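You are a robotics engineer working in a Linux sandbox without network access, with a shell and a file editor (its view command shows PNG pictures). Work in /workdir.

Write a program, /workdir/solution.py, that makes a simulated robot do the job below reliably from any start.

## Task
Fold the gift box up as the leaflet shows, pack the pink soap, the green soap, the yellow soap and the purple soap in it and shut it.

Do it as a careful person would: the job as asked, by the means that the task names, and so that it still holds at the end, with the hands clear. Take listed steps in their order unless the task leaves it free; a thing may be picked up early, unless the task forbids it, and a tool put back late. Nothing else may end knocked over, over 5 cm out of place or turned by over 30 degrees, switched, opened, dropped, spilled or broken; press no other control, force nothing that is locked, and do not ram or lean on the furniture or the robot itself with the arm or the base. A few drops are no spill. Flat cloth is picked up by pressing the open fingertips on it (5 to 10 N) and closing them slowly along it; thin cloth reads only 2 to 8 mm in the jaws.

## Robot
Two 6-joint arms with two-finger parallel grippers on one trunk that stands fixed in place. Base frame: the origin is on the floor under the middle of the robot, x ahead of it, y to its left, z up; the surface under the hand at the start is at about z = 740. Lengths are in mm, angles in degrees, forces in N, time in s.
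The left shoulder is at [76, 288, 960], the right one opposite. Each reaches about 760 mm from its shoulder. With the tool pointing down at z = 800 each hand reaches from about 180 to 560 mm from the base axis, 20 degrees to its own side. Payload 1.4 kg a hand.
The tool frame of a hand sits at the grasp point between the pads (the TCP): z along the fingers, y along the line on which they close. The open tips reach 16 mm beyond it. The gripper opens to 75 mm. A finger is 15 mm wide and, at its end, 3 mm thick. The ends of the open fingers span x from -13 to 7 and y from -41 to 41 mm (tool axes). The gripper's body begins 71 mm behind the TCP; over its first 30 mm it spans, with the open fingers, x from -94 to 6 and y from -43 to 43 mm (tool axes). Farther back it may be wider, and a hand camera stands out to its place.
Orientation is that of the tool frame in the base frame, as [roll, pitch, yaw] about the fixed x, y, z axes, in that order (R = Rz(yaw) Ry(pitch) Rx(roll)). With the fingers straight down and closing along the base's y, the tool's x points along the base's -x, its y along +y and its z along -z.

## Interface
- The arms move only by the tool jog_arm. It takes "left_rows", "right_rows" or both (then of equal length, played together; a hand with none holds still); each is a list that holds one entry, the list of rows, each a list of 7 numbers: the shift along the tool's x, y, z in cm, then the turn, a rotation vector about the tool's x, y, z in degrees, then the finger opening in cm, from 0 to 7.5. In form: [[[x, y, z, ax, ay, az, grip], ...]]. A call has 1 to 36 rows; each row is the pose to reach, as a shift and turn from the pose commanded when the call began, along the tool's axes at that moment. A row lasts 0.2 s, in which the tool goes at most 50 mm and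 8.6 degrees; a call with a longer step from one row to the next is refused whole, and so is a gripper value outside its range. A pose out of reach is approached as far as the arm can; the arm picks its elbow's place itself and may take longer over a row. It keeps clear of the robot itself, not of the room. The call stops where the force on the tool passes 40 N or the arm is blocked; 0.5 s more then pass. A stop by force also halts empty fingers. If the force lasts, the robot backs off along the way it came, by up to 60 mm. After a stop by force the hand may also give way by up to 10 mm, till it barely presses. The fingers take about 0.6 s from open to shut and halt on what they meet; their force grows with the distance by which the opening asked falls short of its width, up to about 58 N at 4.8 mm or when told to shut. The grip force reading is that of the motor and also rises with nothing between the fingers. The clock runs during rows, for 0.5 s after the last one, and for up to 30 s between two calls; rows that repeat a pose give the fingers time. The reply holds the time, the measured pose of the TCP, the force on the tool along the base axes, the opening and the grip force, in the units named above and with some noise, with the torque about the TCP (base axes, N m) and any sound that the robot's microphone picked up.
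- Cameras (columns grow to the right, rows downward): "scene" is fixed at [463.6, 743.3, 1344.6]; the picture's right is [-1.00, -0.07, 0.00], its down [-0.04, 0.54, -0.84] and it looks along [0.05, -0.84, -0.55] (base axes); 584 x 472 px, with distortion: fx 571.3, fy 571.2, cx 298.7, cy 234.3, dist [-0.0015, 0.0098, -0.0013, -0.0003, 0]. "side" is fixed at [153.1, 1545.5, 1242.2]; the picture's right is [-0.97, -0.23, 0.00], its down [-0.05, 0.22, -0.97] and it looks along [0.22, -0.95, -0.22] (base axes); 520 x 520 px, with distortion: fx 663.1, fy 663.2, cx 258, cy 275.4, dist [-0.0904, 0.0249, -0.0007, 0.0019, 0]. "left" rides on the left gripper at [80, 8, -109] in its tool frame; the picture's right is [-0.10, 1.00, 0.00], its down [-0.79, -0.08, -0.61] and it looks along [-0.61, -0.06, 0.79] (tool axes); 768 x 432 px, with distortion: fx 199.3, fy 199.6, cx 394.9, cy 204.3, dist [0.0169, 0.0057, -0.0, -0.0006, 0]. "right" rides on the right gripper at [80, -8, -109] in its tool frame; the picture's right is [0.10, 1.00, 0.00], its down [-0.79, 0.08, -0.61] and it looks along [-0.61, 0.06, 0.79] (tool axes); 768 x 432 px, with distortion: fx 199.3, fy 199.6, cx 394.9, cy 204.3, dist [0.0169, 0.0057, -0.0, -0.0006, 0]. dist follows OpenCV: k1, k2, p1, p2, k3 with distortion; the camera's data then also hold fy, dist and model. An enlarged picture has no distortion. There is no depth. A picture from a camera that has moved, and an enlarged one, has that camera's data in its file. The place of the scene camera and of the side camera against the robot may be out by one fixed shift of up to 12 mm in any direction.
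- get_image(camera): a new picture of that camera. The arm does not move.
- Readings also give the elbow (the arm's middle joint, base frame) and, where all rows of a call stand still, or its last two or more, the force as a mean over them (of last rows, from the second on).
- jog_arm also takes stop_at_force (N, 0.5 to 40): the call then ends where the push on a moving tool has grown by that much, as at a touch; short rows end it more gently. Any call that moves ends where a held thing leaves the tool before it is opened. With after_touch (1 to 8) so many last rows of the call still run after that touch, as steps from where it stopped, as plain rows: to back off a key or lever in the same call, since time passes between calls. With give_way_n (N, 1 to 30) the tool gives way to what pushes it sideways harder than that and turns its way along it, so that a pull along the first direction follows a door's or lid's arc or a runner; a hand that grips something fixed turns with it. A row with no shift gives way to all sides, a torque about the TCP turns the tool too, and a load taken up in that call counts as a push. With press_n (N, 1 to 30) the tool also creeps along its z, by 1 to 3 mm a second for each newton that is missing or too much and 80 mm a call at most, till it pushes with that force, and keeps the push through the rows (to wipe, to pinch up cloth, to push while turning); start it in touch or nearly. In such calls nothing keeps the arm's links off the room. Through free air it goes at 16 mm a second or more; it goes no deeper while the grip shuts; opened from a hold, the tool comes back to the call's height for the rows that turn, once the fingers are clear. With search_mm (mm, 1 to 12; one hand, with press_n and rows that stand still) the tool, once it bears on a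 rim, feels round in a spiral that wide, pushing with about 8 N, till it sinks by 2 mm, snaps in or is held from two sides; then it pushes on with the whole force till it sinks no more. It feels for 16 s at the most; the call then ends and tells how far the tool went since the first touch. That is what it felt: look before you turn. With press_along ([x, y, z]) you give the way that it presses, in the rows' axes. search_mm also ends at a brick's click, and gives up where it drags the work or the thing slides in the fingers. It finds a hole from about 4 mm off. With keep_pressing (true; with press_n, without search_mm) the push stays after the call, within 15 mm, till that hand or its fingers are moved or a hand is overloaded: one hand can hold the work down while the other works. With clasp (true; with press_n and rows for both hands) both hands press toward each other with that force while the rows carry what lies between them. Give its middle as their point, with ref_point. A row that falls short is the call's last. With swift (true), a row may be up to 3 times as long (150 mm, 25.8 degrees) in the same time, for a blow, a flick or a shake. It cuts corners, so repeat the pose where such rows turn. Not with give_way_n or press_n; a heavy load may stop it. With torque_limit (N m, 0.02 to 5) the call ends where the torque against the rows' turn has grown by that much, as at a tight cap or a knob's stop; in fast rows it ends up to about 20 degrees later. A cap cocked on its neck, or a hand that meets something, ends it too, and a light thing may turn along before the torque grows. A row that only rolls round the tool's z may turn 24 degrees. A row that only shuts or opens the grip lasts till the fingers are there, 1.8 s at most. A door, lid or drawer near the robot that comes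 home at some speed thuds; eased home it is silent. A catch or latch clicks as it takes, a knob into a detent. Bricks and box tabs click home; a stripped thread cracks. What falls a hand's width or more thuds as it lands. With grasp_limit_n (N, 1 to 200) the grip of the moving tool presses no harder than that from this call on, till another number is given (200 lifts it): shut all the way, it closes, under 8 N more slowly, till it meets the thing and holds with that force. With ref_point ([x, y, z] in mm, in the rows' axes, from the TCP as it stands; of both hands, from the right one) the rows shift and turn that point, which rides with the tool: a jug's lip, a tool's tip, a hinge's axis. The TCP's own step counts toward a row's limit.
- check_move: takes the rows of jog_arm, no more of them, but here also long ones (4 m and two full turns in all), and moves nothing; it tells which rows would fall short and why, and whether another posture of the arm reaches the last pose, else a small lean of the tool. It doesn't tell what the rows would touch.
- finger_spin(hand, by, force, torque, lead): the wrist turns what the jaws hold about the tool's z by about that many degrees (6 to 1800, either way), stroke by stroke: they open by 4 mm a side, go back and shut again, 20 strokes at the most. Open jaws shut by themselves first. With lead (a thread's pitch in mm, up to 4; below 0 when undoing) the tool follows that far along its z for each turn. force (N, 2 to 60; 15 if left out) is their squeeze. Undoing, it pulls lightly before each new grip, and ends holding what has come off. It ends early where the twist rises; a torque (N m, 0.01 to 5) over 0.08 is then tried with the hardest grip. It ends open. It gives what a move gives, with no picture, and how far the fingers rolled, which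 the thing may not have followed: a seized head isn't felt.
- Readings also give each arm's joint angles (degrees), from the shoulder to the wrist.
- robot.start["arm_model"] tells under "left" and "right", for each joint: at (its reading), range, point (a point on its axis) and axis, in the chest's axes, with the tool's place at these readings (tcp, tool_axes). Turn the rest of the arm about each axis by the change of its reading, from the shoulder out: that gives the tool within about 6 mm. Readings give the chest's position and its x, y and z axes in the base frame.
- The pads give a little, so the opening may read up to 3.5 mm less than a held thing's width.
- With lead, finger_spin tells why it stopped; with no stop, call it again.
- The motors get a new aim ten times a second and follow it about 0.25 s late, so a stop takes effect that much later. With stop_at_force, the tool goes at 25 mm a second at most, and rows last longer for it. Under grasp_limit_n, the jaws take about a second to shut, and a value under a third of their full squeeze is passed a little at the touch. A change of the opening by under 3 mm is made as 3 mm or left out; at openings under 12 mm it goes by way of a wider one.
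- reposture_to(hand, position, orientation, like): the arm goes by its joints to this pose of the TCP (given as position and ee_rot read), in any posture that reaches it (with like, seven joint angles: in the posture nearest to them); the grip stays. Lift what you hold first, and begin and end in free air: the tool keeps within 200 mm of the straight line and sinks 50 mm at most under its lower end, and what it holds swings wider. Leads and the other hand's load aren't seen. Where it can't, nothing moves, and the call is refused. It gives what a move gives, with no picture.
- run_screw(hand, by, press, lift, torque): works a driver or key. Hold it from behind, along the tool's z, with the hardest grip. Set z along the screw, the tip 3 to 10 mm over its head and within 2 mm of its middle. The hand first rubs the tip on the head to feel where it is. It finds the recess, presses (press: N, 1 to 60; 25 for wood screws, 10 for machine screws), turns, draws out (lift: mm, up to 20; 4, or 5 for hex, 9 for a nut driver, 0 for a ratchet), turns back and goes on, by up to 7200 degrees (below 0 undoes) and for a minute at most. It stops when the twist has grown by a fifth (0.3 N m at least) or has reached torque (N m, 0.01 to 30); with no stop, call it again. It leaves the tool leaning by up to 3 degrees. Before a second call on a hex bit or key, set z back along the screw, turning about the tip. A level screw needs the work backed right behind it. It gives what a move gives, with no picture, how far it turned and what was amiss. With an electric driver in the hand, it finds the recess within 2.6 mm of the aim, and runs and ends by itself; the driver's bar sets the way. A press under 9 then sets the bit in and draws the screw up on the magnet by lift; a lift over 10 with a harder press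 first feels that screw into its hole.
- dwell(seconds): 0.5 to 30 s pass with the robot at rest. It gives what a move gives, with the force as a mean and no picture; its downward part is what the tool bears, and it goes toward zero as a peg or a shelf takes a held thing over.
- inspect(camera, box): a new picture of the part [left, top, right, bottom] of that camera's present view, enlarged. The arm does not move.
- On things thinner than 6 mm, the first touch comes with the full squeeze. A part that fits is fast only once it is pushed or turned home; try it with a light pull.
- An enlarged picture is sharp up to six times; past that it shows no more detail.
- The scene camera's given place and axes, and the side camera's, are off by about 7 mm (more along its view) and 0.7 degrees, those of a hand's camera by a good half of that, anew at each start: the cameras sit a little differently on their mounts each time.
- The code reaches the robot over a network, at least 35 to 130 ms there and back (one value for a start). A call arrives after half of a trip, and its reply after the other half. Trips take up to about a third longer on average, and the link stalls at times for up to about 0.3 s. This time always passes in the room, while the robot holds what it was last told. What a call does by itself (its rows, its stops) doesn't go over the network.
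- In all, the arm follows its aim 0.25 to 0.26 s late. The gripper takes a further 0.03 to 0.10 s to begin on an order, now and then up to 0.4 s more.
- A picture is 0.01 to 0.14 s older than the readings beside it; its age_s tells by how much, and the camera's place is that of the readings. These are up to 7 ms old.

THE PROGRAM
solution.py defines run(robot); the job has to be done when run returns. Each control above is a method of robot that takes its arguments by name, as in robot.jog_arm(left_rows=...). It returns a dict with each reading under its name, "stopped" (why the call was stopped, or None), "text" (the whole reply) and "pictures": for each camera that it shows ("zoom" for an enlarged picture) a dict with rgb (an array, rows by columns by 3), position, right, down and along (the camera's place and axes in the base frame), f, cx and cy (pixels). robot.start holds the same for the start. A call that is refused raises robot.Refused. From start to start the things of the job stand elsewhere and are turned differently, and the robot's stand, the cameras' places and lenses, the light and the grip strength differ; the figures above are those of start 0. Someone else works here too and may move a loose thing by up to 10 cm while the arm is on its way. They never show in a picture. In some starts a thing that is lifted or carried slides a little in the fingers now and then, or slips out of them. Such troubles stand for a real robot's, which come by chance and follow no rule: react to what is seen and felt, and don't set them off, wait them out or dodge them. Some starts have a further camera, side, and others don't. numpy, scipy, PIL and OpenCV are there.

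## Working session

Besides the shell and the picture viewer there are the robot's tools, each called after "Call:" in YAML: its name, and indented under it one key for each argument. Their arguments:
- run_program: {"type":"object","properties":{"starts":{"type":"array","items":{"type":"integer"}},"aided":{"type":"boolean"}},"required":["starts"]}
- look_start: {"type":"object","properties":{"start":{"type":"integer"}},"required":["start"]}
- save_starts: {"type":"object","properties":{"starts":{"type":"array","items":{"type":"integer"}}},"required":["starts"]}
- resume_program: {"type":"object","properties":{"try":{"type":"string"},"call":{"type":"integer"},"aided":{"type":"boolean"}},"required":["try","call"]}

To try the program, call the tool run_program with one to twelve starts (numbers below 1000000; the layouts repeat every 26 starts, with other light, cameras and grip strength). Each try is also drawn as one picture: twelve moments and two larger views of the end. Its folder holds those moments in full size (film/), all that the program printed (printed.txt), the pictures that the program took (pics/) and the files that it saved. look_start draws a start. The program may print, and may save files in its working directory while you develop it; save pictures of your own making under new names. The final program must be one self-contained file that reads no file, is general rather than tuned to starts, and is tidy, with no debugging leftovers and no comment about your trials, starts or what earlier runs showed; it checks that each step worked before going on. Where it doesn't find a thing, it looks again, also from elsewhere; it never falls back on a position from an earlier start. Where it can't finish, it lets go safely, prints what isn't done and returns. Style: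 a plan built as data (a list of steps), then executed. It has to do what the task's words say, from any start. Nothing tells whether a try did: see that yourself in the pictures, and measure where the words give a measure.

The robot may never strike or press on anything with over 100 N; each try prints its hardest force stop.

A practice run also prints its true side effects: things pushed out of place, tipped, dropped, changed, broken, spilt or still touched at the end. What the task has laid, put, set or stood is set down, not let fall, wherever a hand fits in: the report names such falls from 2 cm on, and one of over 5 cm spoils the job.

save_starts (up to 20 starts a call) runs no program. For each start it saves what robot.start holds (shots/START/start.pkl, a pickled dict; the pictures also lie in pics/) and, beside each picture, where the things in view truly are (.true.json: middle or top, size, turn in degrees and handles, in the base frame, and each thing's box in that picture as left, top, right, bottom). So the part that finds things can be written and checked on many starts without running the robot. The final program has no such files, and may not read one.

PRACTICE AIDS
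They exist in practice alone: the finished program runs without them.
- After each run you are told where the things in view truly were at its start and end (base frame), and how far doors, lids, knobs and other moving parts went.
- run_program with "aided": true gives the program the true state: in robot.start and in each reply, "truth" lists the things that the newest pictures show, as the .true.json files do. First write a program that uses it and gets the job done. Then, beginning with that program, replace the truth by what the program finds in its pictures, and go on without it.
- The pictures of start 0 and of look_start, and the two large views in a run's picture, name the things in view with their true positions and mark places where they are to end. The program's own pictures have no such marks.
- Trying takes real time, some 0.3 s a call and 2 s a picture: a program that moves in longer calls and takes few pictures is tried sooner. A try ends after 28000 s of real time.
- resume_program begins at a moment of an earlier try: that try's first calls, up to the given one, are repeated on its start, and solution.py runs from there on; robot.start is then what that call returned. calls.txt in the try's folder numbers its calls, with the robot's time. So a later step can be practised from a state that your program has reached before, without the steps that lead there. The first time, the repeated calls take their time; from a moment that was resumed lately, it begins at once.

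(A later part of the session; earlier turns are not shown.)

```bash
cd /workdir && wc -l src/*.py
```

```text
   141 src/a_geometry.py
   331 src/b_arms.py
   148 src/c_box.py
   303 src/d_vision.py
    44 src/e_soaps.py
    55 src/e_table.py
   311 src/f_work.py
   200 src/g_planner.py
   690 src/h_folding.py
   105 src/i_packing.py
   101 src/z_plan.py
  2429 total
```

```bash
cd /workdir && cat src/a_geometry.py src/b_arms.py src/c_box.py
```

```text
"""Fold a roll-end gift box, pack four soaps in it and shut it.

The flat blank serves as a target to calibrate both arms and the cameras. From then on a
hinged model of the box is fitted to the pictures before and after every move. PLAN, near
the end of this file, lists the steps. Each step says when it counts as done and in which
ways the hands could do it; the box is slid to a better place when none is in reach.

The joints are soft, so every pose that is asked for also names the force that the hand
is to exert there, and the command is placed that much beyond it.

Lengths are in mm, angles in degrees, forces in N and torques in N m. The box frame has
its origin under the middle of the base, x to the right side and y toward the lid.
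"""
import itertools
from collections import Counter
from contextlib import suppress
from dataclasses import dataclass, field, replace

import cv2
import numpy as np
from scipy import ndimage, signal, sparse
from scipy.optimize import least_squares
from scipy.sparse.csgraph import dijkstra
from scipy.spatial.transform import Rotation


class Setback(Exception):
    """A move did not go as planned; the step may be tried again."""


class Slip(Setback):
    """What was between the fingers has left them."""


class Stuck(Exception):
    """The job cannot be carried on."""


# ---------------------------------------------------------------- geometry

TABLE = 740.0
X, Y, UP = np.eye(3)
ZERO = np.zeros(3)
DOWN = np.diag([-1.0, 1.0, -1.0])  # tool axes with the fingers down, closing along y
TIP = np.array([0.0, 0.0, 16.0])  # the end of the fingers in the tool frame


def vec(*values):
    return np.array(values, float)


def norm(v):
    return np.linalg.norm(v, axis=-1)


def cos_sin(angle):
    return np.cos(np.radians(angle)), np.sin(np.radians(angle))


def rot(vector):
    """Rotation matrix of a rotation vector."""
    return cv2.Rodrigues(np.radians(np.asarray(vector, float)))[0]


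def rotation_vector(matrix):
    return Rotation.from_matrix(matrix).as_rotvec(degrees=True)


def wrapped(angle):
    return (angle + 180) % 360 - 180


def tool_axes(fingers, closing):
    """Tool axes from the direction of the fingers and the line on which they close."""
    z = fingers / norm(fingers)
    y = closing - z * (closing @ z)
    y = y / norm(y)
    return np.stack([np.cross(y, z), y, z], axis=1)


def leaning(toward, lean, closing, tilt=0):
    """Axes of a hand that closes along one azimuth, with its top leaning toward another.

    tilt then swings it about its closing line.
    """
    c, s = cos_sin(toward)
    return rot(vec(-s, c, 0) * lean) @ rot(UP * (closing - 90)) @ DOWN @ rot(Y * tilt)


def placement(pose):
    """Origin and axes of one or many poses (x, y, yaw) on the table."""
    pose = np.asarray(pose, float)
    c, s = cos_sin(pose[..., 2])
    zero = np.zeros_like(c)
    axes = np.stack([c, -s, zero, s, c, zero, zero, zero, zero + 1], -1)
    return pose * [1, 1, 0] + UP * TABLE, axes.reshape(c.shape + (3, 3))


@dataclass(frozen=True, eq=False)
class Aim:
    """A hand with its tool point `at` on `point`, exerting a force and a torque there."""
    point: np.ndarray
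    axes: np.ndarray
    gap: float = 0.0
    at: np.ndarray = field(default_factory=TIP.copy)
    force: np.ndarray = field(default_factory=ZERO.copy)
    torque: np.ndarray = field(default_factory=ZERO.copy)

    @property
    def tcp(self):
        return self.point - self.axes @ self.at

    def but(self, **changes):
        return replace(self, **changes)

    def shifted(self, shift):
        return self.but(point=self.point + shift)

    def drawn_back(self, distance):
        return self.shifted(-distance * self.axes[:, 2])

    def unloaded(self):
        return self.but(force=ZERO, torque=ZERO)

    def placed(self, origin, axes):
        """The same aim seen from outside the frame that it was given in."""
        return Aim(origin + axes @ self.point, axes @ self.axes, self.gap, self.at,
                   axes @ self.force, axes @ self.torque)

    def flipped(self, flip=True):
        """The same fingertips with the hand turned half round."""
        signs = vec(-1, -1, 1) if flip else 1
        return self.but(axes=self.axes * signs, at=self.at * signs)

    def toward(self, other, part):
        def mix(name):
            return getattr(self, name) * (1 - part) + getattr(other, name) * part

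        axes = self.axes @ rot(rotation_vector(self.axes.T @ other.axes) * part)
        gap = mix('gap') if other.gap else 0.0
        return Aim(mix('point'), axes, gap, mix('at'), mix('force'), mix('torque'))


# ---------------------------------------------------------------- arms

LIMITS = np.array([[-148, 173], [-88, 118], [22, 175], [-88, 88], [2, 178], [-118, 118]])
UPPER_ARM, FOREARM, WRIST_LINK, ELBOW_BEND = 264.0, 252.3, 74.2, 13.76
WRIST = vec(-44.2, 0, -166.1)  # the wrist's middle in the tool frame
SERVO_GIVE = np.degrees(1 / vec(78, 78, 78, 10.5, 10.5, 10.5))  # degrees per N m, as read
HIDDEN_GIVE = vec(0.05, 0.05, 0.05, 0.7, 0.6, 0.5)  # degrees per N m that no reading shows
FRICTION = vec(0.12, 0.35, 0.3, 0.22, 0.22, 0.2)  # how far friction leaves a joint short
MAX_LEAD, MAX_TWIST = 105.0, 23.0  # a command farther from the hand reads as a blocked arm
TRUNK = 162.0  # the hands stay ahead of this x
COMFORT = 12.0  # spare degrees, or spare pairs of mm, beyond which no pose is preferred

# An arm's errors, their usual values and their spread: joint offsets, sag under its own
# weight (degrees per N m), and shift and turn of its camera and of its foot.
USUAL_ERRORS = np.array([[0] * 6, [0, 0.05, -0.03, 0.6, 0.7, 0], [0] * 6, [0, 0, 0, 0, -0.7, 0]])
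ERROR_SPREAD = np.array([[1, 1, 1, 2.5, 2.5, 2.5], [0.01, 0.03, 0.05, 0.25, 0.25, 0.1],
                         [4, 4, 4, 0.25, 0.25, 0.25], [6, 3, 2, 0.3, 0.5, 0.01]])

# Corners of a hand's body and camera in the tool frame.
HULL = np.array([(x, side * width, z) for side in (-1, 1) for x, width, z in (
    (102, 25, -90), (102, 25, -130), (-102, 75, -55), (8, 75, -50), (-44, 40, -200))], float)


def hand_balls(gap):
    """Balls (x, y, z, radius) that cover a hand, in the tool frame."""
    fingers = [(x, y + gap / 2, z, r) for x, y, z, r in (
        (0, 1, 8, 8), (-11, 3, -12, 17), (-24, 7, -38, 27), (-68, 8, -66, 24), (-14, 8, -66, 22))]
    paired = fingers + [(-72, 30, -84, 22), (-14, 30, -84, 22)]
    single = [(-44, 0, -80, 26), (-44, 0, -120, 40), (-44, 0, -166, 44), (30, 0, -115, 20), (80, 0, -109, 30)]
    return np.array([(x, side * y, z, r) for x, y, z, r in paired for side in (-1, 1)] + single)


def placed_balls(aim):
    balls = hand_balls(aim.gap)
    return np.c_[balls[:, :3] @ aim.axes.T + aim.tcp, balls[:, 3]]


def apart(first, second):
    """The distance between two sets of balls."""
    centres = norm(first[:, None, :3] - second[None, :, :3])
    return (centres - first[:, None, 3] - second[None, :, 3]).min()


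class Arm:
    """One arm's kinematics, its calibration and what it was last told."""

    def __init__(self, name, start):
        self.name = name
        self.side = 1 if name == 'right' else -1
        self.base = vec(60, -300 * self.side, 960)
        self.offset, self.sag, self.mount, self.foot = USUAL_ERRORS
        self.heading = np.zeros(6)
        self.read(start)
        eye, axes = camera_pose(start['pictures'][name])
        tcp, tool = self.reading
        self.camera = tool.T @ (eye - tcp), tool.T @ axes
        self.aim = Aim(tcp, tool, self.gap, ZERO)
        self.resume()

    def read(self, reply):
        tool = Rotation.from_euler('xyz', reply[self.name + '_ee_rot'], degrees=True)
        self.reading = vec(*reply[self.name + '_position']), tool.as_matrix()
        self.joints = self.inverse(*self.reading)
        self.gap = min(75.0, max(0.0, reply[self.name + '_finger_gap']))
        self.push = -vec(*reply[self.name + '_ft_force'])

    def resume(self):
        """Go on from where the hand is, after the robot has dropped its command."""
        self.command = self.reading
        self.aim = self.aim.unloaded()
        self.aim = self.actual().but(gap=self.gap)

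    def forward(self, joints):
        """Joint points, joint axes, TCP and tool axes for one or many sets of joint angles."""
        q = np.radians(joints)[..., None]
        yaw = self.side * q[..., 0, :]
        out, across = np.cos(yaw) * X + np.sin(yaw) * Y, np.cos(yaw) * Y - np.sin(yaw) * X

        def along(pitch):
            return np.sin(pitch) * out + np.cos(pitch) * UP

        pitch = q[..., 1, :] + q[..., 2, :] + q[..., 3, :]
        shoulder = self.base + 20 * out
        elbow = shoulder + UPPER_ARM * along(q[..., 1, :])
        fore = elbow + FOREARM * along(q[..., 1, :] + q[..., 2, :] - np.radians(ELBOW_BEND))
        wrist = fore + WRIST_LINK * along(pitch)
        unrolled = along(pitch + np.pi / 2)
        z = along(pitch) * np.sin(q[..., 4, :]) + self.side * across * np.cos(q[..., 4, :])
        roll = self.side * q[..., 5, :]
        x = unrolled * np.cos(roll) + np.cross(z, unrolled) * np.sin(roll)
        tool = np.stack([x, np.cross(z, x), z], -1)
        points = np.stack([shoulder - 20 * out, shoulder, elbow, fore, wrist, wrist], -2)
        axes = np.stack([self.side * UP + 0 * out, across, across, across,
                         self.side * unrolled, self.side * z], -2)
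        return points, axes, wrist - tool @ WRIST, tool

    def inverse(self, tcp, tool):
        """Elbow-up joint angles; out of reach, the elbow's angle falls below its limit."""
        wrist = tcp + tool @ WRIST - self.base
        yaw = np.arctan2(wrist[..., 1], wrist[..., 0])
        c, s = np.cos(yaw), np.sin(yaw)
        z = tool[..., 2]
        pitch = np.arctan2(z[..., 0] * c + z[..., 1] * s, z[..., 2]) % (2 * np.pi)
        sideways = np.arcsin(np.clip(z[..., 1] * c - z[..., 0] * s, -1, 1))
        out = norm(wrist[..., :2]) - 20 - WRIST_LINK * np.sin(pitch)
        up = wrist[..., 2] - WRIST_LINK * np.cos(pitch)
        fold = (out ** 2 + up ** 2 - UPPER_ARM ** 2 - FOREARM ** 2) / (2 * UPPER_ARM * FOREARM)
        bend = np.arccos(np.clip(fold, -1, 1))
        shoulder = np.arctan2(out, up) - np.arctan2(FOREARM * np.sin(bend),
                                                    UPPER_ARM + FOREARM * np.cos(bend))
        elbow = bend + np.radians(ELBOW_BEND) - np.maximum(fold - 1, 0)
        unrolled = np.stack([np.cos(pitch) * c, np.cos(pitch) * s, -np.sin(pitch)], -1)
        roll = np.arctan2((np.cross(unrolled, tool[..., 0]) * z).sum(-1),
                          (unrolled * tool[..., 0]).sum(-1))
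        return np.degrees(np.stack([self.side * yaw, shoulder, elbow, pitch - shoulder - elbow,
                                    np.pi / 2 - self.side * sideways, self.side * roll], -1))

    def weight(self, joints):
        """The torque of the arm's own weight at each joint."""
        points, axes, tcp, tool = self.forward(joints)
        upper, fore, wrist = np.moveaxis((points[..., 1:4, :] + points[..., 2:5, :]) / 2, -2, 0)
        torque = 0
        for last, middle, newtons in ((1, upper, 11.8), (2, fore, 9.3), (3, wrist, 4.4),
                                      (5, tcp + tool @ vec(-44, 0, -110), 8.8)):
            moment = np.cross(middle[..., None, :] - points, -UP * newtons / 1000)
            torque = torque + (moment * axes).sum(-1) * (np.arange(6) <= last)
        return torque

    def load(self, joints, aim):
        """The joint torques with which the hand exerts an aim's force and torque."""
        points, axes, _, _ = self.forward(joints)
        moment = np.cross(aim.point[..., None, :] - points, aim.force[..., None, :]) / 1000
        return ((moment + aim.torque[..., None, :]) * axes).sum(-1)

    def true_pose(self, joints, load=0):
        """Where the tool truly is when the joints read so."""
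        tcp, tool = self.forward(joints + self.offset + self.sag * self.weight(joints)
                                 - HIDDEN_GIVE * load)[2:]
        tilt = rot(self.foot[3:])
        return self.base + self.foot[:3] + tilt @ (tcp - self.base), tilt @ tool

    def joints_behind(self, picture):
        """What the joints read when the hand's camera took a picture."""
        eye, axes = camera_pose(picture)
        tool = axes @ self.camera[1].T
        return self.inverse(eye - tool @ self.camera[0], tool)

    def true_camera(self, joints):
        tcp, tool = self.true_pose(joints, self.load(joints, self.aim))
        eye, axes = self.camera
        return tcp + tool @ (eye + self.mount[:3]), tool @ rot(self.mount[3:]) @ axes

    def actual(self, at=None):
        """The present aim, moved to where the hand has truly got to."""
        tcp, tool = self.true_pose(self.joints, self.load(self.joints, self.aim))
        at = self.aim.at if at is None else at
        return self.aim.but(point=tcp + tool @ at, axes=tool, at=at)

    def spare(self, aim):
        """How well one or many aims suit the arm: the least of its margins, at most COMFORT."""
        joints = self.inverse(aim.tcp - self.foot[:3], aim.axes)
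        states = [joints]
        if aim.force.any():
            states.append(joints + self.load(joints, aim) * (SERVO_GIVE + HIDDEN_GIVE))
        states = np.array(states) - self.offset
        tcp, tool = self.forward(states)[2:]
        rearmost = tcp[..., 0] + (tool[..., 0, :] @ HULL.T).min(-1)
        margins = [np.minimum(states - LIMITS[:, 0], LIMITS[:, 1] - states).min(-1),
                   (rearmost - TRUNK) / 2, (MAX_LEAD + 8 - norm(tcp - tcp[0])) / 2]
        return np.minimum(np.min(margins, axis=(0, 1)), COMFORT)

    def balls(self, aim):
        """Balls that cover the whole arm at an aim."""
        points, axes, _, _ = self.forward(self.inverse(aim.tcp, aim.axes))
        links = [(*(points[link] + (points[link + 1] - points[link]) * k / count), radius)
                 for link, radius, count in ((1, 48, 6), (2, 48, 6), (3, 48, 2))
                 for k in range(count)]
        motor = (*(points[4] - 60 * self.side * axes[4]), 44)
        return np.vstack([links, motor, placed_balls(aim)])

    def joints_at(self, aim):
        """What the joints read at an aim, and the torques they bear there."""
        tilt = rot(self.foot[3:]).T
        aim = aim.placed(self.base - tilt @ (self.base + self.foot[:3]), tilt)
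        joints = self.inverse(aim.tcp, aim.axes)
        load = self.load(joints, aim)
        return joints - self.offset - self.sag * self.weight(joints) + HIDDEN_GIVE * load, load

    def aim_at(self, joints, gap=75.0):
        return Aim(*self.forward(joints)[2:], gap, ZERO)

    def lifted(self, aim, height):
        """An aim raised to a height over the table, or as far as the arm gets."""
        for rise in np.arange(TABLE + height - aim.point[2], 0, -10):
            if self.spare(aim.shifted(UP * rise)) > 2:
                return aim.shifted(UP * rise)
        return aim

    def arc(self, goal, height):
        """A way to a goal: up to a height over the table, across by the joints and down."""
        ends = [self.lifted(aim, height) for aim in (self.aim.unloaded(), goal)]
        first, last = (self.inverse(aim.tcp, aim.axes) for aim in ends)
        across = []
        for joints in np.linspace(first, last, 3 + int(abs(last - first).max() / 12))[1:-1]:
            while self.forward(joints)[2][2] < TABLE + height + TIP[2]:
                joints[1] -= 1
            aim = self.aim_at(joints, goal.gap)
            rearmost = aim.tcp[0] + (HULL @ aim.axes[0]).min()
            across.append(aim.shifted(X * max(0, TRUNK + 20 - rearmost)))
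        return [ends[0], *across, ends[1], goal]

    def within_limits(self, joints, at):
        """Joint angles within their limits that keep a point of the tool in place, if not its axes."""
        def pose(angles):
            tcp, tool = self.forward(angles)[2:]
            return np.r_[tcp + tool @ at, 45 * tool.ravel()]

        low, high = (LIMITS + [-1, 1]).T
        clipped, wanted = np.clip(joints, low, high), pose(joints)
        if (clipped == joints).all():
            return joints
        return least_squares(lambda angles: pose(angles) - wanted, clipped, bounds=(low, high),
                             method='dogbox', xtol=1e-4).x

    def commands(self, way, step, turn):
        """Poses to command, one a row, that take the hand through the aims of a way."""
        poses = []
        before, _ = self.joints_at(self.aim.unloaded())
        for goal in way:
            start = self.aim
            count = max(1, norm(goal.point - start.tcp - start.axes @ goal.at) / step,
                        norm(rotation_vector(start.axes.T @ goal.axes)) / turn,
                        norm(goal.force - start.force) / 7,
                        abs(goal.gap - start.gap) / step / 1.2 if goal.gap else 0)
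            for part in np.linspace(0, 1, int(np.ceil(count)) + 1)[1:]:
                aim = start.toward(goal, part)
                free, _ = self.joints_at(aim.unloaded())
                beyond = np.maximum(LIMITS[:, 0] - free, free - LIMITS[:, 1]).max()
                if beyond > (14 if aim.force.any() else 30):
                    raise Setback(f'a pose is out of reach of the {self.name} arm')
                self.heading = np.where(abs(free - before) > 0.03, np.sign(free - before),
                                        self.heading)
                before = free
                lead = self.load(free + self.offset, aim) * (SERVO_GIVE + HIDDEN_GIVE)
                (here, there), (tool, turned) = self.forward(np.stack([free, free + lead]))[2:]
                lead /= max(1, norm(there - here) / MAX_LEAD,
                            norm(rotation_vector(tool.T @ turned)) / MAX_TWIST)
                told = self.within_limits(free + lead + FRICTION * self.heading, aim.at)
                poses.append((*self.forward(told)[2:], aim.gap))
            self.aim = goal
        return self.within_row_limits(poses)

    def within_row_limits(self, poses):
        rows = []
        tcp, tool = self.command
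        for next_tcp, next_tool, gap in poses:
            turn = rotation_vector(tool.T @ next_tool)
            count = int(max(norm(next_tcp - tcp) / 47, norm(turn) / 8.2)) + 1
            rows += [(tcp + (next_tcp - tcp) * k / count, tool @ rot(turn * k / count), gap)
                     for k in range(1, count + 1)]
            tcp, tool = next_tcp, next_tool
        return rows


class Body:
    """The robot's two arms, moved by aims in the base frame."""

    def __init__(self, robot):
        self.robot = robot
        self.arms = [Arm(name, robot.start) for name in ('left', 'right')]
        self.clicks = 0

    def other(self, arm):
        return self.arms[arm is self.arms[0]]

    def take_in(self, reply):
        for arm in self.arms:
            arm.read(reply)
        heard = reply['text'].partition('heard:')[2].partition('\n')[0]
        self.clicks += heard.count('click')
        dev.reply(self, reply)  #D

    def wait(self, seconds):
        self.take_in(self.robot.dwell(seconds=seconds))

    def move(self, ways, step=12, turn=5, **options):
        """Take the hands through their ways together, by so many mm and degrees a row."""
        aims = {arm: arm.aim for arm in ways}
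        try:
            rows = {arm: arm.commands(way, step, turn) for arm, way in ways.items()}
        except Setback:
            for arm in ways:
                arm.aim = aims[arm]
            raise
        length = max(map(len, rows.values()))
        for first in range(0, length, 36):
            for arm, poses in rows.items():
                part = (poses + poses[-1:] * (length - len(poses)))[first:first + 36]
                tcp, tool = arm.command
                options[arm.name + '_rows'] = [[
                    [*(tool.T @ (p - tcp) / 10).tolist(), *rotation_vector(tool.T @ r).tolist(),
                     float(np.clip(gap, 0, 75)) / 10] for p, r, gap in part]]
                arm.command = part[-1][:2]
            reply = self.robot.jog_arm(**options)
            self.take_in(reply)
            if reply['stopped'] or 'out of reach' in reply['text']:
                for arm in ways:
                    arm.resume()
                trouble = Slip if 'held thing left' in reply['text'] else Setback
                raise trouble(f"the arm stopped ({reply['stopped'] or 'out of reach'})")

    def settle(self, arm):
        """In free air, make up for what friction has left over."""
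        for _ in range(3):
            if norm(arm.actual().point - arm.aim.point) < 1.8:
                break
            arm.command = arm.forward(arm.joints + FRICTION * arm.heading)[2:]
            short = arm.joints_at(arm.aim)[0] - arm.joints
            arm.heading = np.where(abs(short) > 0.15, np.sign(short), arm.heading)
            self.move({arm: [arm.aim] * 2})
        dev.log('    settled', arm.name, _, arm.actual().point - arm.aim.point)  #D

    def let_go(self, arm, gap):
        """Ease off where the hand has got to, open it so wide and draw it back."""
        for opening in (arm.aim.gap, gap):
            arm.aim = arm.aim.but(point=arm.actual(TIP).point, at=TIP, axes=arm.actual().axes)
            options = {'grasp_limit_n': 200} if opening == gap else {}
            self.move({arm: [arm.aim.unloaded().but(gap=opening)]}, **options)
        self.move({arm: [arm.aim.drawn_back(50)]}, step=25)


# ---------------------------------------------------------------- the box

CARD = 2.8
RIM = 51.0  # the height of the rolled front wall


def mirrored(outline):
    return [(-x, y) for x, y in outline[::-1]]


def symmetric(half):
    return half + mirrored(half)


SIDE = [(86.5, -59), (134.7, -59), (134.7, 59), (86.5, 59)]
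FRONT_EAR = [(89.9, -59), (89.9, -118.7), (122.9, -118.7), (132.8, -98.7), (132.8, -59)]
BACK_EAR = [(132.8, 59), (132.8, 94.1), (122.9, 113.8), (89.9, 113.8), (89.9, 59)]
WING = [(82, 116.4), (89.5, 117.8), (97.9, 123), (106.2, 131.8), (114.2, 144.1),
        (122.2, 160.4), (122.2, 201), (82, 216.8)]
SLOT = [(29.3, -57.6), (29.3, -53.1), (66, -53.1), (66, -57.6)]

# name: (the panel it hangs on, a point of its crease, the crease's axis, its flat outline)
PANELS = {
    'base': (None, ZERO, X, symmetric([(86.5, -61.6), (86.5, 61.6)])),
    'front wall': ('base', -61.6 * Y, -X, symmetric([(88.1, -110.3), (88.1, -66), (86.6, -61.6)])),
    'wall top': ('front wall', -109.7 * Y, -X, symmetric([(83.7, -116.5), (84, -110.3)])),
    'inner wall': ('wall top', -116.5 * Y, -X, symmetric([
        (31, -163.5), (32.8, -166.5), (63.6, -166.5), (65.3, -163.5), (81, -163.5),
        (83.7, -116.5)])),
    'back wall': ('base', 61.6 * Y, X, symmetric([(86.6, 61.6), (86.6, 110.6)])),
    'lid': ('back wall', 109.6 * Y, X, symmetric([(83, 110.6), (83, 223.6)])),
    'flap': ('lid', 222.6 * Y, X, symmetric([(77.3, 223.6), (65.7, 262.9)])),
    'right side': ('base', 86.5 * X, -Y, SIDE),
    'left side': ('base', -86.5 * X, Y, mirrored(SIDE)),
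    'right front ear': ('right side', -58.3 * Y, -X, FRONT_EAR),
    'left front ear': ('left side', -58.3 * Y, -X, mirrored(FRONT_EAR)),
    'right back ear': ('right side', 58.1 * Y, X, BACK_EAR),
    'left back ear': ('left side', 58.1 * Y, X, mirrored(BACK_EAR)),
    'right wing': ('lid', 81.9 * X, -Y, WING),
    'left wing': ('lid', -81.9 * X, Y, mirrored(WING)),
}
NAMES = list(PANELS)
INDEX = {name: k for k, name in enumerate(NAMES)}
OUTLINES = [np.array([(x, y, 0) for x, y in panel[3]]) for panel in PANELS.values()]
CREASE_POINTS = np.array([panel[1] for panel in PANELS.values()])
CREASE_AXES = np.array([panel[2] for panel in PANELS.values()])


def ancestry():
    """Which creases (columns) move each panel (rows)."""
    moved = np.zeros((len(NAMES), len(NAMES)), bool)
    for k, (parent, *_) in enumerate(PANELS.values()):
        if parent:
            moved[k] = moved[INDEX[parent]]
            moved[k, k] = True
    return moved


def blank_chart():
    """The panel at each quarter millimetre of the flat blank, or -1."""
    chart = np.full((2400, 1200), -1, np.int16)
    for k, outline in enumerate(OUTLINES):
        cv2.fillPoly(chart, [np.rint(outline[:, :2] * 4 + [600, 1200]).astype(np.int32)], k)
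    return chart


MOVED_BY = ancestry()
CHART = blank_chart()


def panel_at(flat):
    column = np.clip(flat[..., 0] * 4 + 600.5, 0, 1199).astype(int)
    return CHART[np.clip(flat[..., 1] * 4 + 1200.5, 0, 2399).astype(int), column]


def edge_samples(spacing=4.0):
    """Points along all edges: their panel, flat place, outward direction and neighbour."""
    slots = [(0, np.array([(x, y, 0) for x, y in slot])) for slot in (SLOT, mirrored(SLOT))]
    samples = []
    for k, outline in [*enumerate(OUTLINES), *slots]:
        for start, end in zip(outline, np.roll(outline, -1, axis=0)):
            length = norm(end - start)
            along = (end - start) / length
            out = np.cross(along, UP)
            count = int((length - 1) / spacing)
            for part in (np.arange(count) + 0.5) / max(count, 1):
                point = start + along * (1.5 + part * (length - 3))
                beyond = int(panel_at(point + out * 1.2))
                samples.append((k, point, out, -1 if beyond == k else beyond))
    return [np.array(column) for column in zip(*samples)]


EDGE_PANEL, EDGE_POINT, EDGE_OUT, EDGE_NEIGHBOUR = edge_samples()


def face_samples(spacing=14):
    """Points all over the blank and their panels."""
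    flat = np.array([(x, y, 0.0) for x in range(-133, 134, spacing)
                     for y in range(-160, 262, spacing)])
    panel = panel_at(flat)
    return panel[panel >= 0], flat[panel >= 0]


FACE_PANEL, FACE_POINT = face_samples()


def folded(angles):
    """Axes and origin of each panel in the box frame; flat points lie in the card's middle."""
    axes, origins = [np.eye(3)], [UP * CARD / 2]
    for name in NAMES[1:]:
        parent, point, axis, _ = PANELS[name]
        turn = rot(axis * angles.get(name, 0.0))
        axes.append(axes[INDEX[parent]] @ turn)
        origins.append(origins[INDEX[parent]] + axes[INDEX[parent]] @ (point - turn @ point))
    return np.array(axes), np.array(origins)


def panel_frame(angles, name):
    axes, origins = folded(angles)
    return axes[INDEX[name]], origins[INDEX[name]]


@dataclass(frozen=True, eq=False)
class Box:
    """Where the box lies (x, y, yaw) and how far each crease is folded."""
    pose: np.ndarray
    angles: dict

    def bent(self, angles):
        return Box(self.pose, {**self.angles, **angles})

    def panels(self):
        origin, turn = placement(self.pose)
        axes, origins = folded(self.angles)
        return turn @ axes, origins @ turn.T + origin

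    def points(self):
        """Points along all edges and over all faces."""
        axes, origins = self.panels()
        panel, flat = np.r_[EDGE_PANEL[::3], FACE_PANEL], np.r_[EDGE_POINT[::3], FACE_POINT]
        return np.einsum('nij,nj->ni', axes[panel], flat) + origins[panel]

    def distance(self, other):
        """How far the card's farthest points lie from where they do at the other pose."""
        shift = self.pose - other.pose
        return norm(shift[:2]) + 3 * abs(wrapped(shift[2]))
```

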